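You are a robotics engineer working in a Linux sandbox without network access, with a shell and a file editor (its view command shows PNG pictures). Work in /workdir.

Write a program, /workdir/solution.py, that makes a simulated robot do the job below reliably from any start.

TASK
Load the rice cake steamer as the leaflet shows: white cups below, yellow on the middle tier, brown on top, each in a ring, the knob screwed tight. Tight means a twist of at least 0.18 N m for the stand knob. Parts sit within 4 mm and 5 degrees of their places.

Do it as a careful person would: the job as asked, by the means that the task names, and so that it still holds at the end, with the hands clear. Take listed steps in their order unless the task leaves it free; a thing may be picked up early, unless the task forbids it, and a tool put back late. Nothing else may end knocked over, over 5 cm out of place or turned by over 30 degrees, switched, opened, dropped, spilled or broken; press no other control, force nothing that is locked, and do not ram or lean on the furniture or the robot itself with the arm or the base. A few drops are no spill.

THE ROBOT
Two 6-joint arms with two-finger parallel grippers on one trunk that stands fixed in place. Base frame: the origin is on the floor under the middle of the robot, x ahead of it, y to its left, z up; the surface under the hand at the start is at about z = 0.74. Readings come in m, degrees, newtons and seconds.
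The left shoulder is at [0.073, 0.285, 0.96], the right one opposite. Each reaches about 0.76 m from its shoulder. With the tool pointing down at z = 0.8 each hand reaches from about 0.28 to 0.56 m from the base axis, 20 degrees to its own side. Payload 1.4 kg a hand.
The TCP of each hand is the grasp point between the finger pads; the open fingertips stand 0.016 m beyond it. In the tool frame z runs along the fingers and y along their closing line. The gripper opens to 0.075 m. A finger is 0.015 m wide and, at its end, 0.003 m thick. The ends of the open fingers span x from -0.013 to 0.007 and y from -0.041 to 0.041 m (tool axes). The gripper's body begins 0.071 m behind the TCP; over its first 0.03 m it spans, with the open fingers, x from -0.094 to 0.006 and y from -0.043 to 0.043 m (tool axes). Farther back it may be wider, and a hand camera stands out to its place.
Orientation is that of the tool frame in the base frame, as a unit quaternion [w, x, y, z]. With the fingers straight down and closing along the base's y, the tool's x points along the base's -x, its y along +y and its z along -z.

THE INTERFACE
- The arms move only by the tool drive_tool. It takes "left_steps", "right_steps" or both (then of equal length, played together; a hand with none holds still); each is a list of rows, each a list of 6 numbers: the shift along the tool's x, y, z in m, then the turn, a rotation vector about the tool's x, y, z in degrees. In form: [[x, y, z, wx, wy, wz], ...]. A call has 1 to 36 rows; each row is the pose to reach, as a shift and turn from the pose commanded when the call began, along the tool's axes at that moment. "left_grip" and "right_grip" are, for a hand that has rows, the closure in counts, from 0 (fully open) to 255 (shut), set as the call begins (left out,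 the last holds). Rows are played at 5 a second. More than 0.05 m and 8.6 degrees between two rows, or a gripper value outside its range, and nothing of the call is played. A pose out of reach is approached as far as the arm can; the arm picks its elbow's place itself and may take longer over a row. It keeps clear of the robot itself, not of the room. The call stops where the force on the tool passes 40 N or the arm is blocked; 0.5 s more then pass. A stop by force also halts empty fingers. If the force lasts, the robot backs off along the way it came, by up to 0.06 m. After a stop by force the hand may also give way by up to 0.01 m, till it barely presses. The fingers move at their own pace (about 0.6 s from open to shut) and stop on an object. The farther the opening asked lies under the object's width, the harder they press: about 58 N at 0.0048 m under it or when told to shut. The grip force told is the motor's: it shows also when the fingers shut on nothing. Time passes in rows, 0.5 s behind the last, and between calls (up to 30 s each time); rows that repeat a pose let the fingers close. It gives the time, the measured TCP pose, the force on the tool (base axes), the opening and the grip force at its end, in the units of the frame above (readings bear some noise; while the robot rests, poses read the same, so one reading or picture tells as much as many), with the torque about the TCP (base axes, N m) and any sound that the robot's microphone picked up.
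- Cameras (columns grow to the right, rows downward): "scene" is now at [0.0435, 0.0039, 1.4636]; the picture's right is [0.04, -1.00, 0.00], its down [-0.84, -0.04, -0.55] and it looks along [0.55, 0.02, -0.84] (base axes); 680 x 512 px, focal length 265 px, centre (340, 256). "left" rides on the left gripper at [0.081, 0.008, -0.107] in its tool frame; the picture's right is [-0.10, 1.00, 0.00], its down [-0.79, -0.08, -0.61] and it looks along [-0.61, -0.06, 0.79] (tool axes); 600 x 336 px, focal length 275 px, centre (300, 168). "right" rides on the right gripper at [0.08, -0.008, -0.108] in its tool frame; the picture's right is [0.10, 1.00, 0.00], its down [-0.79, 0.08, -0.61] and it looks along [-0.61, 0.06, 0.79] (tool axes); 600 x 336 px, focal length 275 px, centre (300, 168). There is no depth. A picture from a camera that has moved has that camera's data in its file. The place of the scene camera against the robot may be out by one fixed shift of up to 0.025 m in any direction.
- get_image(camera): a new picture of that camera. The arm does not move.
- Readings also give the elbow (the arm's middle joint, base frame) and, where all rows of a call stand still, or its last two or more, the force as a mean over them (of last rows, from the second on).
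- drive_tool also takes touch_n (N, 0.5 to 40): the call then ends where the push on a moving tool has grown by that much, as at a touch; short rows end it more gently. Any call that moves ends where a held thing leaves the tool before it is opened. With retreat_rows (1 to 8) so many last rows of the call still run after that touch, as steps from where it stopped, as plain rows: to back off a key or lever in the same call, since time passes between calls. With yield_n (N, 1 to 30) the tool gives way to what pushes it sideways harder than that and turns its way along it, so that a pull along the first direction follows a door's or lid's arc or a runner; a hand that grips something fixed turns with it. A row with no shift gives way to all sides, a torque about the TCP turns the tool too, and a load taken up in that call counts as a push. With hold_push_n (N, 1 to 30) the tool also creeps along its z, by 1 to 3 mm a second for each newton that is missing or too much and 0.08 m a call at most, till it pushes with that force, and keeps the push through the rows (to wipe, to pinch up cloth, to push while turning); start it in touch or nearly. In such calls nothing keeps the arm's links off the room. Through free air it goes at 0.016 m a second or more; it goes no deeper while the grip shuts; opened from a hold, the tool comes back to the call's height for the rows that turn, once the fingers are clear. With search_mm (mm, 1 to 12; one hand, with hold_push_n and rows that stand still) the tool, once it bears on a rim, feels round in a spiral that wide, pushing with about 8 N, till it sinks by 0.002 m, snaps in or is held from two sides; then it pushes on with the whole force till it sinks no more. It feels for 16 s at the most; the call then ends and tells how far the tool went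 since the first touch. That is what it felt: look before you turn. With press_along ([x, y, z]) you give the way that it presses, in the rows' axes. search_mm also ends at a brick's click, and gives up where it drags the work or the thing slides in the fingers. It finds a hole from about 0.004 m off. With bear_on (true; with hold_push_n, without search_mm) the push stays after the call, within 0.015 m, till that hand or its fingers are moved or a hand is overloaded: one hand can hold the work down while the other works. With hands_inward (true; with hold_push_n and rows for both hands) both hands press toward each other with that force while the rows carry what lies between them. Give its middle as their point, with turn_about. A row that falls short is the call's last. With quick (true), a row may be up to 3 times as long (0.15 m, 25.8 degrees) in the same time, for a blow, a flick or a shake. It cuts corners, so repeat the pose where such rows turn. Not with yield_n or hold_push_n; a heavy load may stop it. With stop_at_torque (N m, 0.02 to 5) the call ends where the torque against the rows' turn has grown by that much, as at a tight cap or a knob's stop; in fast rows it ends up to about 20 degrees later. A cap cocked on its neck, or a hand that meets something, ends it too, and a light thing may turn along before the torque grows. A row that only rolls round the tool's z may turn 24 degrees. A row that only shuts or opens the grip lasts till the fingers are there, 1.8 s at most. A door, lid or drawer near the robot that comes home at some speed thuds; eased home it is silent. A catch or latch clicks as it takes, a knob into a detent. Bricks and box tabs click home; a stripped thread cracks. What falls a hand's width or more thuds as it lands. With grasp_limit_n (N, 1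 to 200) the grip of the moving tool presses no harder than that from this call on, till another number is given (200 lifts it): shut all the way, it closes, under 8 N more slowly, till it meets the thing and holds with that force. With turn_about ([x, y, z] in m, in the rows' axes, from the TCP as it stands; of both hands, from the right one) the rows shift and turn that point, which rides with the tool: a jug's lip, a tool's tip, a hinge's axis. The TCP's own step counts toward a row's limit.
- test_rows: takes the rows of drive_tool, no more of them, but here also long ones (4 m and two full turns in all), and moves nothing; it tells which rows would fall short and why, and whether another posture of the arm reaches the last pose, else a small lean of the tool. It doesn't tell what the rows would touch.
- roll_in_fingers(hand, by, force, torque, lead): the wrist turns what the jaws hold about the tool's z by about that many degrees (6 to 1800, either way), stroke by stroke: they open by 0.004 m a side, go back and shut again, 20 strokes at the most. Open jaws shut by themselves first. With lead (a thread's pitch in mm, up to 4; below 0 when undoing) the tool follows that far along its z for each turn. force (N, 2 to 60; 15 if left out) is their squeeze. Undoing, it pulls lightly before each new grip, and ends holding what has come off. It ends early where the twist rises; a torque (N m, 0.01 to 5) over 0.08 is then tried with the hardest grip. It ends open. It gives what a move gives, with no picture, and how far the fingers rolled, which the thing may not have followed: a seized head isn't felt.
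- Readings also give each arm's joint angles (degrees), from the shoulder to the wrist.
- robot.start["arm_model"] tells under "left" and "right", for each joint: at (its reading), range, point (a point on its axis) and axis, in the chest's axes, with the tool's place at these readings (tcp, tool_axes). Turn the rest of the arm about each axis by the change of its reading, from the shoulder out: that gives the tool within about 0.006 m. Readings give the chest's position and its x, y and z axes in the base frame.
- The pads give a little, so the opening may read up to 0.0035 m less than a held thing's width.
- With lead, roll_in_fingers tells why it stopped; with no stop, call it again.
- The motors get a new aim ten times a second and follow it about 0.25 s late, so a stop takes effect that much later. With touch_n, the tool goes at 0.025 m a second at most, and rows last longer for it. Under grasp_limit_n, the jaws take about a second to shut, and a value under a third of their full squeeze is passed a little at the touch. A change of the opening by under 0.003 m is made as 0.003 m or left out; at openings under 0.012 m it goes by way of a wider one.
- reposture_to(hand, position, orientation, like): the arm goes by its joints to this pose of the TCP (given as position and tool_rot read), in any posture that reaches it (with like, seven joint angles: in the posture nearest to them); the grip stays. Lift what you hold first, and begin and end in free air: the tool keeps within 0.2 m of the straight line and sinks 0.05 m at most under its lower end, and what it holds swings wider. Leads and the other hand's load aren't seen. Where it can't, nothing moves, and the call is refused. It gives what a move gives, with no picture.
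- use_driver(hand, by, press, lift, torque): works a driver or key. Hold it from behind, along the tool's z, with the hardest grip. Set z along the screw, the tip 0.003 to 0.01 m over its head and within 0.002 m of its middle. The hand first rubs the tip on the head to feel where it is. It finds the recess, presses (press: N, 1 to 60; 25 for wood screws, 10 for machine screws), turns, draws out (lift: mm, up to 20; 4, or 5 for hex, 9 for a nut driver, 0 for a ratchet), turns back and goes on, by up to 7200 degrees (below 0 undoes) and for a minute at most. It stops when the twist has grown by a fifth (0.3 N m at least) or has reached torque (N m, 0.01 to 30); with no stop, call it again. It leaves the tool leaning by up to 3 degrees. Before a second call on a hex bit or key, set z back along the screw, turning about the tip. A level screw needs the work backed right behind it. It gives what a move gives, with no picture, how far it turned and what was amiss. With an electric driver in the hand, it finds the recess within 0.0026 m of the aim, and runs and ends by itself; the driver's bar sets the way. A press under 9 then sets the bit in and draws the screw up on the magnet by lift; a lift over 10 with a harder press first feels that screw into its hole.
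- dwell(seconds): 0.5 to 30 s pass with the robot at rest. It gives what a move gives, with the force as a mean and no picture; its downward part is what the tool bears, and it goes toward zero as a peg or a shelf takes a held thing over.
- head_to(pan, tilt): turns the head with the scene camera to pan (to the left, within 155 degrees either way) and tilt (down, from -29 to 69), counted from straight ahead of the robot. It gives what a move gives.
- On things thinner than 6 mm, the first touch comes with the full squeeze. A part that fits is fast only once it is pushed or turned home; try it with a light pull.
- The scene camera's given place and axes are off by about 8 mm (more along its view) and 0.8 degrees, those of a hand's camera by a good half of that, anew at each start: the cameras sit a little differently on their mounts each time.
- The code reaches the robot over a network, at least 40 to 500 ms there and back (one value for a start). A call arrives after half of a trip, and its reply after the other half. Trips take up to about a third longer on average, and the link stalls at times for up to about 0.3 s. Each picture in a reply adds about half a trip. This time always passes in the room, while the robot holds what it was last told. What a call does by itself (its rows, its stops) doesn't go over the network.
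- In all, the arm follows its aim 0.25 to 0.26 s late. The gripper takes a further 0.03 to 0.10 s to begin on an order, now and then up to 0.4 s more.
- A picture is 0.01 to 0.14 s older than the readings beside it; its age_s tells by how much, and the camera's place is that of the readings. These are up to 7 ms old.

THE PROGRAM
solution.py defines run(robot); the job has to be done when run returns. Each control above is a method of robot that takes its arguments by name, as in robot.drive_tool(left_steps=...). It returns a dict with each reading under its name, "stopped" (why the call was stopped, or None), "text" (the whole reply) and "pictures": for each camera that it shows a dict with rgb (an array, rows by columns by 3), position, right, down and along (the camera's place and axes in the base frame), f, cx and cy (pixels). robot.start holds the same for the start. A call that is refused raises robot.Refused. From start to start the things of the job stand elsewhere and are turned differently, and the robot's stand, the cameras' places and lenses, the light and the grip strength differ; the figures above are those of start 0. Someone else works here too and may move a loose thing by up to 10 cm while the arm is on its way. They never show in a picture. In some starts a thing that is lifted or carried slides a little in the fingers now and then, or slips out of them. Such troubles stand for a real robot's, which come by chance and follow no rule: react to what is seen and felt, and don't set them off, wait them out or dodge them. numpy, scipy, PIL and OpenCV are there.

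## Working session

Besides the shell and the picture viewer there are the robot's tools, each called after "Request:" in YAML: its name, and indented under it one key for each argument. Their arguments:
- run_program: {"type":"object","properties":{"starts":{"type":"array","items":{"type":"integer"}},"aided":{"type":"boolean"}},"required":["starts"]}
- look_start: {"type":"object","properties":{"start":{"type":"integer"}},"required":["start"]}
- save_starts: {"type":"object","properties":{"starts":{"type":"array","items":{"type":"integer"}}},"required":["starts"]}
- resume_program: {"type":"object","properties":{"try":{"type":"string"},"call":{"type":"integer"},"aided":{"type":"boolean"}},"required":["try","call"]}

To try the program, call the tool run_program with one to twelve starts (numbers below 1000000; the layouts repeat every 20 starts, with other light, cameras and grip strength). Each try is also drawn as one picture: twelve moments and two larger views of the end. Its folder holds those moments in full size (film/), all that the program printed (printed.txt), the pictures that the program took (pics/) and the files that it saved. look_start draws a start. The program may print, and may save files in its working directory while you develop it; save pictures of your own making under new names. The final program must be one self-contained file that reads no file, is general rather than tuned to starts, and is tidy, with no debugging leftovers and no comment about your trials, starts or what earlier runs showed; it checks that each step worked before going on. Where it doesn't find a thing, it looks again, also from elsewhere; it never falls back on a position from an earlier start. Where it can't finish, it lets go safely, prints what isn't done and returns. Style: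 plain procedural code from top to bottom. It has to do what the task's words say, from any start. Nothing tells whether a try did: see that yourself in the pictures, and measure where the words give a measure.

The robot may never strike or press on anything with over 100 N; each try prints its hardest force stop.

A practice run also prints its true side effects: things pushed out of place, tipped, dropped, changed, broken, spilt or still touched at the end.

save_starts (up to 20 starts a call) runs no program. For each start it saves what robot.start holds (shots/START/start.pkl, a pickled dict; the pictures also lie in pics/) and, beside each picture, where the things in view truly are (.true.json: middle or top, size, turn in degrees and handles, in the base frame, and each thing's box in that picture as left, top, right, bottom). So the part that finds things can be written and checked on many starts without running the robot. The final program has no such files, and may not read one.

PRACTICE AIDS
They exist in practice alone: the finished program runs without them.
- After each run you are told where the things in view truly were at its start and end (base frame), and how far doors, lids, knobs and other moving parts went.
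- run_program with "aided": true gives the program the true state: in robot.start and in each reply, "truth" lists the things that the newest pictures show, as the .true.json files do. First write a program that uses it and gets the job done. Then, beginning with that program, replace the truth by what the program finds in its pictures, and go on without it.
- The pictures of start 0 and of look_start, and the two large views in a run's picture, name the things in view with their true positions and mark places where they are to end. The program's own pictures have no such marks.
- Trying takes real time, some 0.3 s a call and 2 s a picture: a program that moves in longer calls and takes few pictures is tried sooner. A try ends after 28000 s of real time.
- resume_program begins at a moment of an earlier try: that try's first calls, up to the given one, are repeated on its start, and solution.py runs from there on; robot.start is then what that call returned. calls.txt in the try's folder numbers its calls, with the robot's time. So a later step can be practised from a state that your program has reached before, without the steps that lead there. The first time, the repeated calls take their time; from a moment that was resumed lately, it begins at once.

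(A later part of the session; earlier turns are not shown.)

```bash
cd /workdir; cat parts/50_calib.py parts/55_find.py
```

```text
# ---------------------------------------------------------------- the table, seen from the head

def table_map(view, z):
    """The picture laid out on the table's grid, as if all that it shows were at height z."""
    X, Y = np.meshgrid(GRID_X, GRID_Y, indexing="ij")
    return sample(view["rgb"], project(view, np.stack([X, Y, np.full(X.shape, z)], -1)))


def map_room(job, view):
    """Find the mat, the foot of the leaflet behind it and the limit to the right."""
    image = cv2.GaussianBlur(table_map(view, MAT_Z), (0, 0), 1)
    lit = image.mean(2) > 20
    job["cast"] = np.median(warmth(image)[lit & (warmth(image) < np.percentile(warmth(image)[lit], 3) + 0.2)]) + 0.66
    warm = warmth(image) - job["cast"]
    rows, columns = np.nonzero(ndimage.binary_opening((warm < -0.42) & lit, disc(4)))
    if len(rows) < 5000:
        return False
    blue = GRID_X[rows] + 1j * GRID_Y[columns]
    boxes = [(w, np.percentile((blue / w).real, [0.4, 99.6]), np.percentile((blue / w).imag, [0.2, 99.8]))
             for w in np.exp(1j * np.radians(np.arange(-15, 15.1, 0.5)))]
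    w, (near, far), (right, left) = min(boxes, key=lambda box: np.ptp(box[1]) * np.ptp(box[2]))
    grid = (GRID_X[:, None] + 1j * GRID_Y) / w
    job["mat"] = np.minimum.reduce([grid.real - near, far - grid.real, grid.imag - right, left - grid.imag])
    job["front"] = w, near
    job["wall"] = (w * (near + 1j * right)).imag - 0.3
    pale = (abs(warm) < 0.35) & lit & (grid.real > far + 0.02) & (grid.imag > right) & (grid.imag < left)
    pale = ndimage.binary_opening(ndimage.binary_closing(pale, disc(2)), np.ones((8, 35)))
    job["back"] = ndimage.minimum_filter1d(np.where(pale.any(0), GRID_X[pale.argmax(0)], 1.0), 41)
    return True


def steel_discs(job, view, count):
    """The rough middles of the plates: grey discs on a coloured ground."""
    image = table_map(view, MAT_Z + 0.01)
    grey = ((abs(warmth(image) - job["cast"]) < 0.3) & (image.mean(2) > 0.75 * np.median(image.mean(2)[job["mat"] > 0]))).astype(np.float32)
    inner, outer = np.pad(disc(38), 12).astype(np.float32), disc(50).astype(np.float32)
    outer[np.pad(disc(45), 5) > 0] = 0
    score = cv2.filter2D(grey, -1, inner / inner.sum() - outer / outer.sum()) * (job["mat"] > -0.04)
    middles = []
    while len(middles) < count and score.max() > 0.4:
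        i, j = np.unravel_index(score.argmax(), score.shape)
        middles.append(np.array([GRID_X[i], GRID_Y[j], MAT_Z + 0.01]))
        cv2.circle(score, (int(j), int(i)), 70, 0, -1)
    return middles


def post_contrast(view, middle):
    """How clearly a thin bar rises from a plate's middle."""
    foot, tip = project(view, middle + np.outer([0.06, 0.135], UP))
    across = np.array([tip[1] - foot[1], foot[0] - tip[0]]) / np.linalg.norm(tip - foot)
    unit = view["f"] * POST_R / np.linalg.norm(middle + 0.1 * UP - view["p"])
    strip = sample(view["rgb"], np.linspace(foot, tip, 24)[:, None] + np.outer(np.arange(-12, 13) * unit / 2, across))
    bend = np.linalg.norm(strip[:, 4:-4] - (strip[:, :-8] + strip[:, 8:]) / 2, axis=2)
    return float(np.percentile(bend[:, 4:-4], 30, axis=0).max())


# ---------------------------------------------------------------- calibration

def viewpoint(job, arm, target, distance=0.2, heading=None, tilt=None):
    """A free pose from which the hand's camera sees the target in front of its fingers."""
    hand = arm["hand"]
    toward = bearing(target - SHOULDER[hand])
    grid = np.stack(np.meshgrid(toward + np.arange(-105, 106, 15.0), np.arange(-20, 46, 10.0), [0.0],
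                                distance * np.array([1, 1.2, 1.45, 1.75, 2.1])), -1).reshape(-1, 4)
    R = axes_of(np.c_[np.zeros((len(grid), 3)), grid[:, :3]])
    sight = np.array([-0.4, 0, 0.917])
    poses = np.c_[target - (R @ sight) * grid[:, 3:] - R @ arm["mount"][0], grid[:, :3]]
    cost = grid[:, 3] / distance * 60 + abs(grid[:, 1] - (5 if tilt is None else tilt))
    cost += abs(wrap(grid[:, 0] - (true_pose(arm)[3] if heading is None else toward + heading))) * (0.1 if heading is None else 0.6)
    cost += 1.5 * np.maximum(60 - joints_for(arm, poses)[:, 2], 0)
    fit = (joint_room(arm, poses) > 5) & (np.hypot(*(poses[:, :2] - SHOULDER[hand][:2]).T) > 0.2)
    poses, cost = poses[fit], cost[fit]
    if len(poses):
        fit = clearance(job, arm, poses, body_points(arm), obstacles(job)) > job["doubt"]
        poses, cost = poses[fit], cost[fit]
    return poses[cost.argmin()] if len(poses) else None


def sighting(view, found, **labels):
    """A plate's pose in the camera's axes, weighted by how well it is known."""
    to_camera = np.kron(np.eye(2), view["R"].T)
    cov = to_camera @ found["cov"] @ to_camera.T
    if "hand" in labels:
        cov += np.diag([0.0005] * 3 + [0.002] * 3) ** 2
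    return dict(labels, p=view["R"].T @ (found["p"] - view["p"]), R=view["R"].T @ found["R"],
                weight=np.linalg.cholesky(np.linalg.inv(cov)).T)


def adjust(job, head, sightings, mounts, plates):
    """Fit the joints' offsets, the cameras' mounts and the plates' poses to all sightings."""
    def mount_of(hand, x):
        place, axes = job["arms"][hand]["told_mount"]
        return place + x[:3], from_rotvec(x[3:]) @ axes

    def misfit(x):
        arms, head_error, poses = dict(zip(HANDS, x[:38].reshape(2, 19))), x[38:44], x[44:].reshape(-1, 6)
        rows = []
        for seen in sightings:
            if "hand" in seen:
                p, R = real_forward(seen["hand"], arms[seen["hand"]], seen["q"])
                place, axes = mount_of(seen["hand"], arms[seen["hand"]][13:])
                p, R = p + R @ place, R @ axes
            else:
                p, R = head["p"] + head_error[:3], from_rotvec(head_error[3:]) @ head["R"]
            pose = poses[seen["plate"]]
            plate = from_rotvec([*pose[3:5], 0]) @ turn(2, pose[5])
            plate = plate @ turn(2, 90 * np.round(bearing((plate.T @ R @ seen["R"])[:, 0]) / 90))
            rows.append(seen["weight"] @ np.r_[R.T @ (pose[:3] - p) - seen["p"], cv2.Rodrigues(R.T @ plate @ seen["R"].T)[0][:, 0]])
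        for hand, errors in arms.items():
            tips, ahead = np.array([[0.0055, 0.0388, 0.016], [0.0055, -0.0388, 0.016]]), np.array([0.0, 30, 90, 60, 0, 0])
            (place, axes), (seen_place, seen_axes) = mount_of(hand, errors[13:]), mount_of(hand, mounts[hand])
            rows += [(errors[:10] - [0, 0, 0, 0, 0, 0, 0.45, 0.7, 0, 0]) / [1, 0.8, 1, 4, 4, 4, 0.2, 0.3, 0.7, 0.7], errors[16:] / 0.4,
                     (real_forward(hand, errors, ahead)[0] - forward(hand, ahead)[0]) / 0.003,
                     ((tips - place) @ axes - (tips - seen_place) @ seen_axes).ravel() / 0.0004]
        rows += [head_error / [0.015, 0.015, 0.015, 0.7, 0.7, 0.7],
                 (poses[0, 2:5] - [MAT_Z + STAND_PLATE_H, 0, 0]) / [0.0005, 0.05, 0.05]]
        return np.concatenate(rows)

    start = np.concatenate([np.r_[job["arms"][h]["errors"], mounts[h]] for h in HANDS] + [job["head_error"]]
                           + [np.r_[plate["p"], 0, 0, bearing(plate["R"][:, 0])] for plate in plates])
    scale = np.concatenate([[1] * 10 + [0.003] * 6 + [1] * 3] * 2 + [[0.003] * 3 + [1] * 3] * (1 + len(plates)))
    x = least_squares(misfit, start, x_scale=scale, max_nfev=8).x
    fit = least_squares(misfit, x, x_scale=scale, loss="soft_l1", f_scale=2, max_nfev=8)
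    for hand, errors in zip(HANDS, fit.x[:38].reshape(2, 19)):
        job["arms"][hand].update(errors=errors[:13], mount=mount_of(hand, errors[13:]))
    job["head_error"] = fit.x[38:44]
    for plate, pose in zip(plates, fit.x[44:].reshape(-1, 6)):
        plate.update(p=pose[:3], R=from_rotvec([*pose[3:5], 0]) @ turn(2, pose[5]))
    return np.linalg.norm(fit.fun[:6 * len(sightings)].reshape(-1, 6), axis=1)


def calibrate(job):
    """Find the plates, and use them to learn where the hands and cameras really are."""
    job["head_error"] = np.zeros(6)
    for arm in job["arms"].values():
        park(job, arm)
        arm.update(errors=np.zeros(13), mount=arm["told_mount"])
    head = look_from_head(job)
    middles = steel_discs(job, head, 3) if map_room(job, head) else []
    if len(middles) < 3:
        return False
    middles.sort(key=lambda middle: -post_contrast(head, middle))
    plates, sightings = [], []
    for index, middle in enumerate(middles):
        p = onto_plane(head, project(head, middle), UP * (MAT_Z + (PLATE_THICK if index else STAND_PLATE_H)))
        plates.append({"kind": "tier", "p": p, "R": np.eye(3)})
        seen = find_plate(head, p, reach=0.02)
        if seen:
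            sightings.append(sighting(head, seen, plate=index))
            plates[-1]["R"] = seen["R"]
    job.update(top=plates[0], things=plates[1:], doubt=0.035, clutter=[(*plates[0]["p"][:2], 0.03, MAT_Z + 0.17), (0.4, 0.0, 1.0, MAT_Z + 0.05)])
    mounts = {}
    for hand, arm in job["arms"].items():
        views = [make_view(job["robot"].start["pictures"][hand])]
        tour = [(0, -50, 0), (0, 0, 25), (0, 50, 0), (0, 0, -10)] + [(1, -60, 10), (2, 60, -10)] * (hand == "left")
        for index, heading, tilt in tour:
            pose = viewpoint(job, arm, plates[index]["p"], 0.24, heading, tilt)
            if pose is not None and travel(job, arm, pose):
                views.append(look(job, arm))
                for number, plate in enumerate(plates):
                    seen = find_plate(views[-1], plate["p"], reach=0.08, least=9)
                    if seen:
                        sightings.append(sighting(views[-1], seen, plate=number, hand=hand, q=views[-1]["q"]))
        park(job, arm)
        mounts[hand], contrast = find_mount(arm, views)
        if contrast < 0.1 or sum(seen.get("hand") == hand for seen in sightings) < 2:
            return False
    misses = adjust(job, head, sightings, mounts, plates)
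    job.update(doubt=0.022, clutter=[])
    return misses.max() < 12


# ---------------------------------------------------------------- finding the loose things

def on_table(job):
    """The part of the grid where loose things can be."""
    grid = np.dstack(np.meshgrid(GRID_X, GRID_Y, indexing="ij"))
    return (job["mat"] > -0.25) & (grid[..., 0] < job["back"] - 0.02) & (from_front(job, grid) > -0.035)


def batter_colour(view, cup):
    """The colour inside a cup, or None where it is no batter's."""
    inside = cup["p"] + np.vstack([circle(r, 0, 12) for r in (0.004, 0.009, 0.014)]) @ cup["R"].T
    rgb = sample(view["rgb"], project(view, inside)[None])[0] + 6
    tints = np.log(rgb[:, :2] / rgb[:, 1:]) * [2, 1]
    gaps = np.linalg.norm(TINTS * [2, 1] - np.median(tints, 0), axis=2).min(0)
    uneven = np.percentile(np.linalg.norm(tints - np.median(tints, 0), axis=1), 70)
    too_dark = gaps.argmin() == 0 and np.median(rgb) < 0.9 * np.median(view["rgb"])
    return None if gaps.min() + 2 * uneven > 0.7 or too_dark else COLOURS[gaps.argmin()]


def darkness(view, knobs):
    """How much darker the picture is at each of these places than all round it."""
    def brightness(radius):
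        return sample(view["rgb"].max(2) + 5, project(view, knobs[:, None] + circle(radius, -0.012, 10)))

    return 1 - np.percentile(brightness(0.006), 40, axis=1) / np.maximum(np.percentile(brightness(0.034), 35, axis=1), 1)


def resting_poses(job, height):
    """Every pose in which a thing can stand: on the mat, on the table, or leaning over the mat's edge."""
    X, Y = np.meshgrid(GRID_X, GRID_Y, indexing="ij")
    mat, outward = job["mat"], -np.dstack(np.gradient(job["mat"], GRID))
    centres, axes = [], []
    for where, z, slope in ((mat > -0.01, MAT_Z, 0), (mat < -0.01, TABLE_Z, 0), (abs(mat + 0.02) < 0.025, 0.745, 0.38)):
        where &= on_table(job)
        centres.append(np.c_[X[where], Y[where], np.full(where.sum(), z + height)])
        axes.append(np.c_[slope * outward[where], np.ones(where.sum())])
    axes = np.vstack(axes)
    return np.vstack(centres), axes / np.linalg.norm(axes, axis=1)[:, None]


def in_sight(job, view, points):
    """Which of the points lie in the picture, and neither on a plate nor behind the loaded stand."""
    pixels, seen = project(view, points), in_picture(view, points, 8)
    for tier in job["things"]:
        if tier["kind"] == "tier":
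            seen &= np.hypot(*(points - tier["p"]).T[:2]) > PLATE_R + 0.005
    for z in np.linspace(MAT_Z + 0.025, job["top"]["p"][2] + (CUP_H if job["filled"] else 0.008), 4):
        seen &= np.hypot(*(onto_plane(view, pixels, UP * z) - job["top"]["p"]).T[:2]) > PLATE_R
    return seen


def table_poses(job, view, kind):
    """The resting poses of a cup or the knob that a picture could show."""
    centres, axes = resting_poses(job, HEIGHTS[kind])
    seen = in_sight(job, view, centres)
    return centres[seen], axes[seen]


def stand_poses(job):
    """Poses in which a cup may come to rest on the top plate, clear of the filled rings: upright or leaning."""
    g = np.arange(-0.09, 0.09, 0.003)
    places = job["top"]["p"] + np.array([(x, y, CUP_H) for x in g for y in g if 0.025 < np.hypot(x, y) < 0.09])
    for ring in job["filled"]:
        places = places[np.hypot(*(places - ring_place(job, ring)).T[:2]) > 0.03]
    axes = np.vstack([UP, circle(0.3, 0.954, 8), circle(0.6, 0.8, 10)])
    return np.vstack([places + UP * (0.001 + 0.017 * np.hypot(*axis[:2])) for axis in axes]), np.repeat(axes, len(places), 0)


def find_loose(view, kind, centres, axes):
    """The cups or knobs that a picture seems to show in or near any of these poses, the likeliest first."""
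    seen = (facing(view, centres, axes) > SIDE_ON) & (np.linalg.norm(view["p"] - centres, axis=1) < (0.4 if "q" in view else 1.5))
    centres, axes, found = centres[seen], axes[seen], []
    marks = np.full(len(centres) + 1, -1.0)
    for i in range(0, len(centres), 8000):
        part = slice(i, min(i + 8000, len(centres)))
        marks[part] = outline_marks(view, kind, centres[part], axes[part], "q" in view, 24)
        if kind == "knob":
            marks[part] *= np.clip(darkness(view, centres[part]) / 0.4, 0, 1)
    for _ in range(22 if kind == "cup" else 4):
        best = marks.argmax()
        if marks[best] < 0.15:
            break
        marks[:-1][np.hypot(*(centres - centres[best]).T[:2]) < 0.04] = -1
        thing = fit_outline(view, kind, centres[best], axes_along(axes[best]), 0.003, 3 if axes[best, 2] > 0.99 else 8)
        thing["colour"] = batter_colour(view, thing) if kind == "cup" else None
        if (thing["colour"] or kind == "knob") and shows_batter(view, thing["p"], thing["R"]):
            found.append(thing)
    return sorted(found, key=lambda thing: -thing["mark"])


def beyond_fingers(view, points):
    """Which points are close to a hand's camera, in the part of its picture that the hand does not cover."""
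    inside = in_picture(view, points, 20) & (project(view, points)[:, 1] < view["c"][1] - 15)
    return inside & (np.linalg.norm(view["p"] - points, axis=1) < 0.33)


def find_leaning(job, view):
    """An unlisted cup that a close picture shows leaning away from the camera, its batter out of sight, or None."""
    centres, axes = table_poses(job, view, "cup")
    fit = beyond_fingers(view, centres) & (facing(view, centres, axes) < 2 * SIDE_ON) & (axes[:, 2] < 0.99)
    for cup in loose(job, "cup"):
        fit &= np.hypot(*(centres - cup["p"]).T[:2]) > 0.04
    if not fit.any():
        return None
    best = np.flatnonzero(fit)[whole_parts(view, centres[fit], axes[fit], True, 12)[0].mean(2).min(0).argmax()]
    cup = fit_outline(view, "cup", centres[best], axes_along(axes[best]), 0.003, 8, whole=True)
    return cup if cup["mark"] > FAIR and part_marks(view, cup).min() > 0.2 else None


def find_fallen(job, view):
    """The cup that a close picture shows most clearly on its side or upside down, on the table or the top plate, or None."""
    X, Y = np.meshgrid(GRID_X[::2], GRID_Y[::2], indexing="ij")
    mat, plate = job["mat"][::2, ::2], job["top"]["p"]
    ground = np.where(np.hypot(X - plate[0], Y - plate[1]) < PLATE_R, plate[2] + 0.002, np.where(mat > -0.004, MAT_Z, TABLE_Z))
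    places = np.dstack([X, Y, ground + CUP_H / 2])[on_table(job)[::2, ::2]]
    places = places[beyond_fingers(view, places)]
    places = places[in_sight(job, view, places + 0.007 * UP) | (places[:, 2] > MAT_Z + 0.025)]
    if len(places) == 0:
        return None
    small = {"rgb": cv2.pyrDown(view["rgb"]), "f": view["f"] / 2, "c": view["c"] / 2, "p": view["p"], "R": view["R"]}
    found = []
    for axes, lift, tries in ((circle(0.983, 0.182, 16), 0.007, 8), (circle(0.01, -1, 1), 0, 4)):
        rims = places + lift * UP + CUP_H / 2 * axes[:, None]
        marks = np.array([whole_marks(small, centres, axis, True, 12) for centres, axis in zip(rims, axes)])
        for _ in range(tries):
            way, best = np.unravel_index(marks.argmax(), marks.shape)
            marks[:, np.hypot(*(places - places[best]).T[:2]) < 0.025] = -1
            cup = fit_outline(view, "cup", rims[way, best], axes_along(axes[way]), 0.003, 8 if lift else 4)
            upright = onto_plane(view, project(view, middle_of(cup)), places[best]) + CUP_H / 2 * UP
            rim, foot, *sides = part_marks(view, cup)
            if cup["mark"] > FAIR and min(rim, foot, max(sides) - 0.1) > 0.25 and cup["R"][:, 2] @ axes[way] > 0.95:
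                found += [cup] * bool(cup["mark"] > fit_outline(view, "cup", upright, np.eye(3), [0.008, 0.008, 0.004], 2)["mark"] - 0.03)
    return max(found, key=lambda cup: cup["mark"], default=None)


def loose(job, kind, colour=None):
    return [thing for thing in job["things"] if thing["kind"] == kind and colour in (None, thing.get("colour"))]


def is_fallen(thing):
    return thing["kind"] == "cup" and lean(thing["R"]) > FALLEN


def forget(job, thing):
    job["things"] = [other for other in job["things"] if other is not thing]


def cups_left(job, colour):
    """How many cups of a colour have yet to go on the stand."""
    level = COLOURS.index(colour)
    return 0 if level < job["level"] else 4 - len(job["filled"]) * (level == job["level"])


def missing(job):
    """What has yet to go on the stand and is not listed on the table."""
    cups = [colour for colour in COLOURS if len(loose(job, "cup", colour)) < cups_left(job, colour)]
    return cups + ["knob"] * (not loose(job, "knob")) + ["tier"] * (len(loose(job, "tier")) < 2 - job["level"])


def notice(job, view, kinds=("cup",)):
    """Bring the list of loose things up to date with a picture. True if it shows one that was not listed there."""
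    fresh = False
    for kind in kinds:
        for seen in find_loose(view, kind, *table_poses(job, view, kind)):
            near = [thing for thing in job["things"] if thing["kind"] != "tier" and flat_distance(thing["p"], seen["p"]) < 0.035]
            if seen["mark"] > SURE and not near and not (kind == "knob" and loose(job, "knob")):
                job["things"].append(seen)
                fresh = True
            elif seen["mark"] > 0.6 and near and np.linalg.norm(seen["p"] - view["p"]) < 0.3:
                if near[0].get("colour") == seen["colour"] and not is_fallen(near[0]):
                    near[0].update(p=seen["p"], R=seen["R"], lost=False)
    return fresh


def list_cup(job, cup):
    """List a cup, if one was found, as the next of those missing, in place of any listed there."""
    if cup is not None:
        for other in loose(job, "cup"):
            if flat_distance(middle_of(other), middle_of(cup)) < 0.03:
                forget(job, other)
        job["things"] += [dict(cup, colour=colour) for colour in missing(job)[:1] if colour in COLOURS]


def notice_stray(job, view):
    """List a cup that a close picture shows out of its ring on the stand, or on its side."""
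    colour = COLOURS[job["level"]]
    strays = [cup for cup in find_loose(view, "cup", *stand_poses(job)) if cup["mark"] > SURE and cup["colour"] == colour
              and all(flat_distance(cup["p"], ring_place(job, ring)) > 0.025 for ring in job["filled"])]
    list_cup(job, strays[0] if strays else find_fallen(job, view))


def notice_tier(job, view, place):
    """List a tier that a close picture shows near a place, flat or leaning on something, unless it is listed already."""
    for reach, height, tilt in ((0.04, 0, 5), (0.11, 0, 5), (0.08, 0.02, 12)):
        seen = find_plate(view, np.r_[place[:2], MAT_Z + height], reach=reach, spread=[0.05, 0.05, 0.01], tilt=tilt, least=9)
        if seen and seen["p"][2] < MAT_Z + height + 0.015 and all(flat_distance(seen["p"], plate["p"]) > 0.1 for plate in [job["top"]] + loose(job, "tier")):
            job["things"].append({"kind": "tier", "p": seen["p"], "R": seen["R"]})


def nearer_arms(job, place):
    return sorted(job["arms"].values(), key=lambda arm: flat_distance(SHOULDER[arm["hand"]], place))


def look_at(job, target, distance=0.22, heading=None, tilt=None):
    """A close picture of a place from the nearer hand that can see it, or None."""
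    for arm in nearer_arms(job, target):
        pose = viewpoint(job, arm, target, distance, heading, tilt)
        if pose is not None and travel(job, arm, pose, FULL_OPENING):
            return look(job, arm)
    return None


def search_places(job, first):
    """Places all over the mat and along its edges: those near a given place first, or else those beyond the other cups."""
    X, Y = np.meshgrid(GRID_X[30::65], GRID_Y[30::80], indexing="ij")
    near = (job["mat"][30::65, 30::80] > -0.09) & (X < job["back"][30::80])
    middle = np.mean([thing["p"] for thing in job["things"] if thing["kind"] != "tier"] or [job["top"]["p"]], 0) + [0.2, 0, 0]
    return sorted(np.c_[X[near], Y[near], np.full(near.sum(), MAT_Z + 0.02)], key=lambda p: flat_distance(p, (first + [middle])[0]))


def see_top(job, view):
    """Correct the top plate's pose by a picture. False if the picture does not show enough of it."""
    top = job["top"]
    for reach, spread, holes in ((0.012, 0.003, 5), (0.11, 0.03, 9)):
        seen = find_plate(view, top["p"], top["R"], reach, [spread, spread, 0.0015], 0.7, holes)
        if seen and abs(seen["p"][2] - top["p"][2]) < 0.006 and (seen["holes"] >= 9 or abs(bearing((top["R"].T @ seen["R"])[:, 0])) < 3):
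            top.update(p=seen["p"], R=turn(2, bearing(seen["R"][:, 0])))
            return True
    shift = few_holes(view, top) if "q" in view else None
    if shift is not None:
        top["p"] = top["p"] + top["R"][:, :2] @ shift
    return shift is not None


def find_stand(job, arm):
    """Look for the stand from high up all round its last place, without tilting what the hand holds."""
    heading, tilt, side = to_polar(arm["hand"], true_pose(arm))[3:] if arm["held"] else np.zeros(3)
    places = np.r_[job["top"]["p"][:2], 0.975] + np.vstack([circle(0.09, 0, 5), circle(0.19, 0, 7)])
    poses = [np.r_[p, bearing(p - SHOULDER[arm["hand"]]) + heading, tilt, side] for p in places]
    poses.sort(key=lambda pose: flat_distance(pose[:3] + axes_of(pose) @ [-0.08, 0, 0.16], job["top"]["p"]))
    found, clutter = False, job["clutter"]
    if true_pose(arm)[2] < 0.95:
        rise(job, arm, 0.96 - true_pose(arm)[2])
    job["clutter"] = clutter + [(*job["top"]["p"][:2], 0.11, POST_TOP)]
    for pose in poses:
        if not found and joint_room(arm, pose) > 2 and travel(job, arm, pose):
            found = see_top(job, look(job, arm))
    job["clutter"] = clutter
    return found


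def keep_hidden(job, former):
    """List again what the head does not show, where there is no doubt about it. Gives the places of the rest."""
    unseen = [thing for thing in former if all(flat_distance(thing["p"], other["p"]) > 0.025 for other in job["things"])]
    for kind, colour, count in [("knob", None, 1)] + [("cup", colour, cups_left(job, colour)) for colour in COLOURS]:
        alike = [thing for thing in unseen if thing["kind"] == kind and thing.get("colour") == colour]
        if len(alike) + len(loose(job, kind, colour)) == count:
            job["things"] += [thing for thing in alike if not thing.get("lost")]
    unseen.sort(key=lambda thing: not thing.get("lost"))
    return [thing["p"] for thing in unseen if not any(thing is other for other in job["things"])]


def survey(job):
    """List the loose things anew: from the head, and from the hands for whatever the head does not show."""
    for arm in job["arms"].values():
        park(job, arm)
    head = look_from_head(job)
    if job["surveys"] and not see_top(job, head):
        find_stand(job, nearer_arms(job, job["top"]["p"])[0])
    discs = [p for p in steel_discs(job, head, 3) if flat_distance(p, job["top"]["p"]) > 0.13]
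    former = job["things"]
    kept = [tier for tier in loose(job, "tier") if any(flat_distance(p, tier["p"]) < 0.02 for p in discs) and not tier.get("lost")]
    kept += [cup for cup in former if is_fallen(cup) and not cup.get("lost")]
    job.update(things=kept, stale=False, surveys=job["surveys"] + 1, clutter=[(0.4, 0.0, 1.0, MAT_Z + 0.05)])
    notice(job, head, ("cup", "knob"))
    likely = [p for p in discs * ("tier" in missing(job)) if all(flat_distance(p, tier["p"]) > 0.025 for tier in loose(job, "tier"))]
    likely += keep_hidden(job, former)
    for count, place in enumerate(likely + likely[:1] * 2 + search_places(job, likely), job["surveys"]):
        view = look_at(job, place, heading=(-60, 0, 60)[count % 3], tilt=-10) if missing(job) else None
        if view is not None:
            if "tier" in missing(job):
                notice_tier(job, view, place)
            notice(job, view, ("cup", "knob"))
            if set(missing(job)) & set(COLOURS):
                list_cup(job, find_leaning(job, view))
            if job["surveys"] > 1 and set(missing(job)) & set(COLOURS):
                notice_stray(job, view)
    job["clutter"] = []
    return not missing(job)
```

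```bash
cd /workdir; cat parts/60_plan.py parts/70_cups.py
```

```text
# ---------------------------------------------------------------- choosing a grip

def pose_at(point, angles, tool_point=GRIP_POINT):
    """The poses with these angles that put a point of the tool at a point of the room."""
    angles = np.asarray(angles, float)
    R = axes_of(np.concatenate([np.zeros(angles.shape), angles], -1))
    return np.concatenate([point - R @ tool_point, angles], -1)


def rate_poses(job, arm, poses, opening, skip=None, lift=HOVER):
    """A mark for each working pose, from its room to move and its gap to other things; under 0 is unfit."""
    marks, points, cylinders = np.full(len(poses), -9.0), hand_points(arm["hand"], opening), obstacles(job, skip)
    room = np.minimum(joint_room(arm, poses), joint_room(arm, raised(poses, lift)) + 1)
    fit, tips = room > 0, points[:, 2] > -0.005
    if fit.any():
        gap = np.minimum(clearance(job, arm, poses[fit], points[~tips], cylinders),
                         clearance(job, arm, raised(poses[fit], 0.008), points[tips], cylinders))
        marks[fit] = np.minimum(np.minimum(room[fit] / 10, 1), np.minimum((gap - 0.002) / 0.01, 1))
    return marks


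def rate_grips(job, arm, poses, opening, skip=None, lift=HOVER):
    """As rate_poses, but marked down: an awkward hand, a camera over the robot's own base, a pose like one that has failed."""
    marks = rate_poses(job, arm, poses, opening, skip, lift)
    heading, tilt = wrap(poses[:, 3] - bearing(poses - np.r_[SHOULDER[arm["hand"]], 0, 0, 0])), poses[:, 4]
    favour = 1 - abs(heading) / 900 - abs(tilt - 5) / 150 - 0.3 * (tilt > 35)
    favour *= np.where((poses[:, :3] + axes_of(poses) @ arm["mount"][0])[:, 0] < 0.17, 0.3, 1)
    for hand, pose in job["failures"]:
        alike = (np.linalg.norm(poses[:, :3] - pose[:3], axis=1) < 0.02) & (hand == arm["hand"])
        favour *= 1 - alike * np.where(abs(wrap(poses[:, 3] - pose[3])) + abs(tilt - pose[4]) < 30, 0.5, 0.1)
    return marks * np.where(marks > 0, np.maximum(favour, 0.01), 1)


def grip_table(job, arm, point, opening, skip=None, lift=HOVER):
    """Poses that grip at a point, and their marks, in rows of one tilt and columns of one heading."""
    tilt, heading = np.meshgrid(TILTS, HEADINGS, indexing="ij")
    poses = pose_at(point, np.dstack([bearing(point - SHOULDER[arm["hand"]]) + heading, tilt, 0 * tilt]))
    return poses, rate_grips(job, arm, poses.reshape(-1, 6), opening, skip, lift).reshape(tilt.shape)


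def best_grips(job, arm, point, kind, thing=None, lift=HOVER):
    """For each tilt, the best pose for taking or leaving a thing that is gripped at this point, and its mark."""
    poses, marks = grip_table(job, arm, point, OPENINGS[kind], thing, lift)
    return poses[np.arange(len(TILTS)), marks.argmax(1)], marks.max(1)


def righting_grip(job, arm, thing):
    """The best angles to grip a thing across its width however it lies, so that the hand can right it, and their mark."""
    heading, tilt = (grid.ravel() for grid in np.meshgrid(np.arange(0, 360, 6.0), np.arange(-180, 180, 5.0)))
    angles = pose_of(np.zeros(3), thing["R"] @ turn(2, heading) @ turn(1, -tilt) @ DOWN)[:, 3:]
    fit = (angles[:, 1] >= TILTS[0]) & (angles[:, 1] <= TILTS[-1] + 11) & (abs(angles[:, 2]) < 13)
    marks = rate_grips(job, arm, pose_at(grip_place(thing), angles[fit]), OPENINGS[thing["kind"]], thing)
    marks *= (1 - abs(angles[fit, 2]) / 60) / (1 + (np.maximum(abs(tilt[fit] - 10) - 25, 0) / 30) ** 2)
    return angles[fit][marks.argmax()], marks.max()


def crosswise_grip(job, arm, cup):
    """The best angles to grip a lying cup round its middle at any heading, from end to end if need be, and their mark."""
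    poses, marks = grip_table(job, arm, middle_of(cup), OPENINGS["cup"], cup)
    skew = (axes_of(poses)[..., 1] @ cup["R"][:, 2]) ** 2
    marks *= 0.08 * (1 - 2 * skew * (1 - skew))
    return poses.reshape(-1, 6)[marks.argmax(), 3:], marks.max()


def grip_place(thing):
    return thing["p"] + thing.get("grip", GRIP_HEIGHTS[thing["kind"]]) * thing["R"][:, 2]


def standing_grip(kind, spot):
    """Where a thing is gripped that stands upright on a spot."""
    return spot + UP * (HEIGHTS[kind] + GRIP_HEIGHTS[kind])


def best_pair(takes, leaves):
    """The mark of the best tilt for taking a thing and leaving it, and the angles for both."""
    marks = np.minimum(takes[1], leaves[1])
    return marks.max(), takes[0][marks.argmax(), 3:], leaves[0][marks.argmax(), 3:]


def spot_cost(job, spot, near):
    """A place's distance from a given one, and more for lying close to the table's front edge."""
    return flat_distance(spot, near) + 2 * max(0.08 - from_front(job, spot), 0)


def free_spots(job, near, radius, count):
    """Clear places of some radius on the mat, the nearest to a given place first."""
    X, Y = np.meshgrid(GRID_X[::12], GRID_Y[::12], indexing="ij")
    room = job["mat"][::12, ::12] - 0.012
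    for x, y, size, _ in obstacles(job):
        room = np.minimum(room, np.hypot(X - x, Y - y) - size - 0.02)
    spots = np.c_[X[room > radius], Y[room > radius], np.full((room > radius).sum(), MAT_Z)]
    return sorted(spots, key=lambda spot: spot_cost(job, spot, near))[:count]


def plan_move(job, things, seats):
    """The best move of one of these things to one of the seats {name: place}, or to a stop on the mat, or None.

    It is (arm, thing, angles to take it, angles to leave it, the seat's name or None, the place).
    """
    if not things:
        return None
    kind, arms = things[0]["kind"], job["arms"]
    takes = {(hand, i): best_grips(job, arms[hand], grip_place(thing), kind, thing) for hand in HANDS for i, thing in enumerate(things)}
    leaves = {(hand, name): best_grips(job, arms[hand], standing_grip(kind, seat), kind, lift=0.035) for hand in HANDS for name, seat in seats.items()}
    ease = {name: max(leaves[hand, name][1].max() for hand in HANDS) for name in seats}
    options = []
    for (hand, i), take in takes.items():
        for name, seat in seats.items():
            mark, first, last = best_pair(take, leaves[hand, name])
            if mark > max(0.1, min(0.45, 0.8 * ease[name], 0.8 * max(takes[h, i][1].max() for h in HANDS))):
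                options.append((mark - 1.5 * ease[name], (arms[hand], things[i], first, last, name, seat)))
    for spot in [] if options else free_spots(job, np.array([0.42, 0.02]), CUP_R, 40):
        there = {hand: best_grips(job, arms[hand], standing_grip(kind, spot), kind) for hand in HANDS}
        onward = max(best_pair(there[hand], leave)[0] for (hand, _), leave in leaves.items())
        for (hand, i), take in takes.items():
            mark, first, last = best_pair(take, there[hand])
            if min(mark, onward) > 0:
                options.append((min(mark, onward) + 0.2 * (mark + onward), (arms[hand], things[i], first, last, None, spot)))
        if options and max(option[0] for option in options) > 0.95:
            break
    return max(options, key=lambda option: option[0])[1] if options else None


# ---------------------------------------------------------------- taking and leaving

def grip_on(arm, z):
    """The point on the pads' middle line that is at the height z."""
    p, R = true_place(arm)
    return GRIP_POINT + UP * (z - (p + R @ GRIP_POINT)[2]) / R[2, 2]


def held_place(arm):
    p, R = true_place(arm)
    return p + R @ arm["held"]["p"], R @ arm["held"]["R"]


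def hold(arm, thing):
    """Note how a thing lies in the hand."""
    p, R = true_place(arm)
    arm["held"] = dict(thing, p=R.T @ (thing["p"] - p), R=R.T @ thing["R"])


def holding(job, arm):
    """Whether the fingers still hold their thing; if it is gone, the table has to be surveyed again."""
    held, squeeze = arm["held"], arm["reply"][arm["hand"] + "_finger_force"]
    if held is not None and (squeeze < 2 or abs(arm["opening"] - WIDTHS[held["kind"]]) > (0.022 if "grip" in held else 0.005)):
        job["things"].append(dict(held, p=np.r_[held_place(arm)[0][:2], MAT_Z + HEIGHTS[held["kind"]]], R=np.eye(3), lost=True))
        arm["held"], job["stale"] = None, True
    return arm["held"] is not None


def rise(job, arm, height=HOVER):
    """Go straight up, as far as the arm reaches."""
    poses = [raised(true_pose(arm), height * share) for share in (1, 0.8, 0.6, 0.4)]
    return straight(job, arm, next((pose for pose in poses if joint_room(arm, pose) > 0), poses[-1]))


def let_go(job, arm, opening):
    arm["held"] = None
    drive(job, arm, [slack(arm)] * 4, opening=opening)


def grip(job, arm, force):
    """Shut the fingers till they press on something."""
    for _ in range(3):
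        drive(job, arm, [arm["aim"]] * 2, opening=0, grasp_limit_n=force)
        if arm["reply"][arm["hand"] + "_finger_force"] > 0.5 * min(force, 30):
            break


def shut_on(job, arm, thing):
    """Shut the fingers on a thing and lift it; where they miss, open them and draw back.

    They hold at an opening just under its width, as fingers told to shut would squeeze a round thing out like a pip.
    """
    before, force = arm["opening"], GRIP_FORCES[thing["kind"]]
    drive(job, arm, [slack(arm)])
    grip(job, arm, force)
    hold(arm, thing)
    forget(job, thing)
    if holding(job, arm):
        arm["held"]["p"][1] -= grip_place(arm["held"])[1]
        drive(job, arm, [arm["aim"]] * 2, opening=arm["opening"] - force / GRIP_STIFFNESS - 0.0005)
    else:
        let_go(job, arm, before)
    rise(job, arm)
    return holding(job, arm)


def see_again(view, thing, spread, tilt=4, least=FAIR):
    """Correct a thing's pose by a close picture. False if it is not there."""
    if thing["kind"] == "tier":
        seen = find_plate(view, thing["p"], thing["R"], 3 * spread, spread, tilt)
    else:
        seen = fit_outline(view, thing["kind"], thing["p"], thing["R"], [spread, spread, min(spread, 0.003 + tilt / 4000)], tilt)
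    if seen is None or seen.get("mark", 1) < least:
        return False
    thing.update(seen)
    return True


def is_as_listed(job, view, cup):
    """Whether a cup holds the batter that it is listed with; a steel foot turned up looks much like white batter."""
    if not shows_batter(view, cup["p"], cup["R"], 0.3):
        return True
    fallen = find_fallen(job, view) if cup["colour"] == "white" and cup["mark"] < 0.6 else None
    return batter_colour(view, cup) in (None, cup["colour"]) and (fallen is None or flat_distance(fallen["p"], cup["p"]) > 0.03)


def find_again(job, view, thing, spread):
    """Correct a thing's pose by a close picture; where it is not there, the table has to be surveyed again."""
    if see_again(view, thing, spread) and (thing["kind"] != "cup" or is_as_listed(job, view, thing)):
        if thing["kind"] == "knob" and lean(thing["R"]) < LEANING and abs(thing["p"][2] - MAT_Z - KNOB_H) < 0.0055:
            thing["p"] = onto_plane(view, project(view, thing["p"]), UP * (MAT_Z + KNOB_H))
        return True
    job["stale"] = thing["lost"] = True
    if thing["kind"] == "cup":
        notice_stray(job, view)
    return False


def close_in(job, arm, thing, angles):
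    """Bring the open fingers round a thing, looking at it from above and once more from between them."""
    opening = OPENINGS[thing["kind"]]
    if not travel(job, arm, raised(pose_at(grip_place(thing), angles), HOVER), opening=opening):
        return False
    view = look(job, arm)
    job["stale"] |= notice(job, view)
    if not find_again(job, view, thing, 0.007):
        return False
    for _ in range(3):
        pose = pose_at(grip_place(thing), angles)
        if rate_poses(job, arm, pose[None], opening, thing)[0] < 0:
            break
        if flat_distance(true_pose(arm), pose) > 0.008:
            straight(job, arm, raised(pose, 0.03))
        if not straight(job, arm, pose) or not find_again(job, look(job, arm), thing, 0.004):
            break
        place = grip_place(thing)
        if abs(grip_on(arm, place[2])[2]) < 0.006 and trim(job, arm, grip_on(arm, place[2]), place, 0.002):
            return True
        rise(job, arm, 0.025)
    rise(job, arm)
    return False


def take(job, arm, thing, angles):
    """Pick a thing up, and note the pose where that fails."""
    pose = pose_at(grip_place(thing), angles)
    if close_in(job, arm, thing, angles) and shut_on(job, arm, thing):
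        return True
    job["failures"].append((arm["hand"], pose))
    arm["aim_known"] = False
    return False


def see_held(arm, view):
    """Correct how a thing lies in the hand, in which it may have slid."""
    p, R = held_place(arm)
    thing = dict(arm["held"], p=p, R=R)
    seen = see_again(view, thing, 0.003, 6, FAINT) or see_again(view, thing, 0.007, 15, FAINT)
    hold(arm, thing)
    return seen


def upright_pose(job, arm, point, target, angles, opening):
    """The pose that puts a point of the held thing at a target, with that thing as upright as the arm can hold it."""
    R = axes_of(np.r_[0, 0, 0, angles])
    correction = -to_rotvec(axes_along(R @ arm["held"]["R"][:, 2]))
    poses = np.array([pose_at(target, pose_of(target, from_rotvec(share * correction) @ R)[3:], point) for share in np.linspace(1, 0, 9)])
    marks = rate_poses(job, arm, poses, opening, lift=0.02)
    return poses[np.argmax(marks >= min(0.25, marks.max()))]


def foot_of(arm):
    """The middle of the held thing's underside, in tool axes."""
    return arm["held"]["p"] - HEIGHTS[arm["held"]["kind"]] * arm["held"]["R"][:, 2]


def set_down(job, arm, spot, angles):
    """Stand the held thing on the mat, or lay it there if it leans too far."""
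    held, foot, height = arm["held"], foot_of(arm), HEIGHTS[arm["held"]["kind"]]
    pose = upright_pose(job, arm, foot, spot, angles, OPENINGS[held["kind"]])
    R = axes_of(pose) @ held["R"]
    slope = np.sin(np.radians(lean(R)))
    edge = max((PLATE_R if held["kind"] == "tier" else FOOT_R) * slope, CUP_R * slope - height * R[2, 2])
    if not travel(job, arm, raised(pose, HOVER + edge / 2)) or not straight(job, arm, raised(pose, edge + 0.006)) or not holding(job, arm):
        job["failures"].append((arm["hand"], pose))
        return
    place = np.r_[sink(job, arm, foot, spot[2] + edge)[:2], spot[2]]
    let_go(job, arm, OPENINGS[held["kind"]])
    job["things"].append({"kind": held["kind"], "colour": held.get("colour"), "p": place + UP * height,
                          "R": turn(2, bearing(R[:, 0])), "lost": lean(R) > FALLEN})
    job["stale"] |= lean(R) > FALLEN
    rise(job, arm)


def put_aside(job, arm, near=None):
    """Stand whatever the hand holds on a clear place, near the hand or a given place, as upright as the arm can."""
    for _ in range(3):
        if not holding(job, arm):
            return
        kind, here, options = arm["held"]["kind"], true_pose(arm), []
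        aim, radius = here if near is None else near, PLATE_R if kind == "tier" else CUP_R
        for spot in free_spots(job, aim, radius + 0.015 * (near is not None), 100) or free_spots(job, aim, radius, 100):
            poses, marks = grip_table(job, arm, standing_grip(kind, spot), OPENINGS[kind])
            leans = np.degrees(np.arccos(np.clip(axes_of(poses)[..., 2, :] @ arm["held"]["R"][:, 2], -1, 1)))
            worth = np.where(marks > 0.05, np.minimum(marks, 0.5) - leans / 50 - abs(wrap(poses[..., 3] - here[3])) / 2000, -np.inf)
            options.append((worth.max() - spot_cost(job, spot, aim), spot, poses.reshape(-1, 6)[worth.argmax(), 3:]))
        worth, spot, angles = max(options, key=lambda option: option[0], default=(-np.inf, None, None))
        if worth > -np.inf:
            set_down(job, arm, spot, angles)


def best_hand(job, thing, grips=righting_grip):
    """The arm that can best grip a thing however it lies, with the angles and their mark."""
    return max(((arm, *grips(job, arm, thing)) for arm in job["arms"].values()), key=lambda option: option[2])


def stand_up(job, thing):
    """Stand a leaning or fallen thing upright on the mat, or take a step toward that. False if nothing can be done.

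    The steps are to move a cup that is in the way, to turn a cup that is upside down onto its side,
    and to carry a lying one to where the arm has room for it.
    """
    thing.pop("grip", None)
    if lean(thing["R"]) > UPTURNED:
        thing["grip"] = -0.02
    mover, (arm, angles, mark) = thing, best_hand(job, thing)
    neighbours = [cup for cup in loose(job, "cup") if cup is not thing and flat_distance(cup["p"], thing["p"]) < 0.13]
    for cup in neighbours if mark < 0.08 else []:
        freed, move = best_hand(dict(job, things=[other for other in job["things"] if other is not cup]), thing)[2], best_hand(job, cup)
        if min(freed - 0.03, move[2]) > max(mark, 0):
            mover, (arm, angles), mark = cup, move[:2], min(freed - 0.03, move[2])
    crosswise = best_hand(job, thing, crosswise_grip)
    if FALLEN < lean(thing["R"]) < UPTURNED and crosswise[2] > mark:
        mover, (arm, angles, mark), thing["grip"] = thing, crosswise, -CUP_H / 2
    if mark > 0 and take(job, arm, mover, angles):
        see_held(arm, look(job, arm))
        job["clutter"] = [(*thing["p"][:2], 0.09, TABLE_Z)] * (mover is not thing)
        put_aside(job, arm, WORKPLACE[arm["hand"]] if is_fallen(mover) else None)
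        job["clutter"] = []
    return mark > 0


def fetch(job, kind, colour, seats):
    """Take a cup or the knob for one of the seats, by way of a stop on the mat where need be.

    Gives the arm that holds it, the seat's name and the angles to leave it, or None.
    """
    idle = 0
    for _ in range(20):
        if job["stale"]:
            survey(job)
        things = loose(job, kind, colour)
        things = [thing for thing in things if flat_distance(thing["p"], job["top"]["p"]) < PLATE_R] or things
        if any(stand_up(job, thing) for thing in things if is_fallen(thing)):
            continue
        plan = plan_move(job, [thing for thing in things if lean(thing["R"]) < LEANING], seats(job))
        if plan is None:
            if not any(stand_up(job, thing) for thing in things if not is_fallen(thing)):
                job["stale"], idle = True, idle + 1
                for thing in things:
                    thing["lost"] = True
            if idle == 3:
                return None
            continue
        arm, thing, first, last, name, place = plan
        if take(job, arm, thing, first):
            if name is not None:
                return arm, name, last
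            set_down(job, arm, place, last)
            put_aside(job, arm)
    return None


# ---------------------------------------------------------------- the cups

def free_rings(job):
    return {ring: ring_place(job, ring) for ring in range(4) if ring not in job["filled"]}


def put_in_ring(job, arm, ring, angles):
    """Lower the held cup into a ring and let it go."""
    if not travel(job, arm, raised(pose_at(ring_place(job, ring), angles, foot_of(arm)), 0.038)):
        return False
    for _ in range(3):
        view, expected = look(job, arm), ring_place(job, ring)
        if not holding(job, arm) or not see_held(arm, view):
            return False
        if not see_top(job, view):
            find_stand(job, arm)
            return False
        foot, seat = foot_of(arm), ring_place(job, ring)
        pose = upright_pose(job, arm, foot, seat, angles, 0.06)
        if flat_distance(seat, expected) > 0.01 or lean(axes_of(pose) @ arm["held"]["R"]) > 11:
            return False
        straight(job, arm, swung_up(arm, pose, 0.014), stride=0.007)
        if point_slopes(arm, foot, arm["q"])[0][2] > seat[2] + 0.007 and trim(job, arm, foot, seat + UP * 0.0035, 0.001, True):
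            end = sink(job, arm, foot, seat[2])
            if holding(job, arm) and flat_distance(end, seat) < 0.0035 and end[2] < seat[2] + 0.008:
                let_go(job, arm, 0.062)
                job["filled"].append(ring)
                rise(job, arm)
                return True
        rise(job, arm, 0.025)
    return False


def other_ring(job, arm):
    """The best free ring for the held cup at the hand's tilt, with the angles to leave it there, or None."""
    tilt = abs(TILTS - true_pose(arm)[4]).argmin()
    grips = {ring: best_grips(job, arm, seat + UP * CUP_H, "cup", lift=0.035) for ring, seat in free_rings(job).items()}
    ring = max(grips, key=lambda ring: grips[ring][1][tilt])
    return (ring, grips[ring][0][tilt, 3:]) if grips[ring][1][tilt] > 0.3 else None


def check_ring(job, view, ring):
    """Whether a picture shows a cup flat in this ring; None where it cannot tell. A perched cup counts as loose again."""
    rim = ring_place(job, ring) + UP * CUP_H
    cup = fit_outline(view, "cup", rim + UP * 0.001, np.eye(3), 0.003, 8)
    if cup["mark"] < FAIR or facing(view, rim, UP) > 0.87 or not in_picture(view, rim + circle(CUP_R, 0, 12), 0).all():
        return None
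    if lean(cup["R"]) < 4.5 and flat_distance(cup["p"], rim) < 0.005:
        return True
    job["filled"].remove(ring)
    job["things"].append(dict(cup, colour=COLOURS[job["level"]]))
    return False


def confirm_rings(job, rings, view=None):
    """Look at these rings, from one side after the other, till it is clear for each whether its cup sits in it."""
    for heading in (0, 50, -50, 90, -90):
        if rings and view is None:
            view = look_at(job, np.mean([ring_place(job, ring) for ring in rings], 0) + UP * CUP_H / 2, 0.21, heading, 10)
        if view is not None:
            see_top(job, view)
            rings, view = [ring for ring in rings if check_ring(job, view, ring) is None], None
    if rings:
        job.update(filled=[ring for ring in job["filled"] if ring not in rings], stale=True)


def fill_rings(job):
    """Put the four cups of this level's colour into its rings, and look over them all at the end."""
    for _ in range(14):
        fetched = fetch(job, "cup", COLOURS[job["level"]], free_rings)
        if fetched is None:
            return False
        arm, ring, angles = fetched
        if not put_in_ring(job, arm, ring, angles) and holding(job, arm):
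            job["failures"].append((arm["hand"], pose_at(ring_place(job, ring) + UP * CUP_H, angles)))
            ring, angles = other_ring(job, arm) or (None, None)
            if ring is not None:
                put_in_ring(job, arm, ring, angles)
        if ring in job["filled"]:
            confirm_rings(job, [ring], look(job, arm))
        put_aside(job, arm)
        if len(job["filled"]) == 4:
            confirm_rings(job, list(job["filled"]))
        if len(job["filled"]) == 4:
            return True
    return False
```

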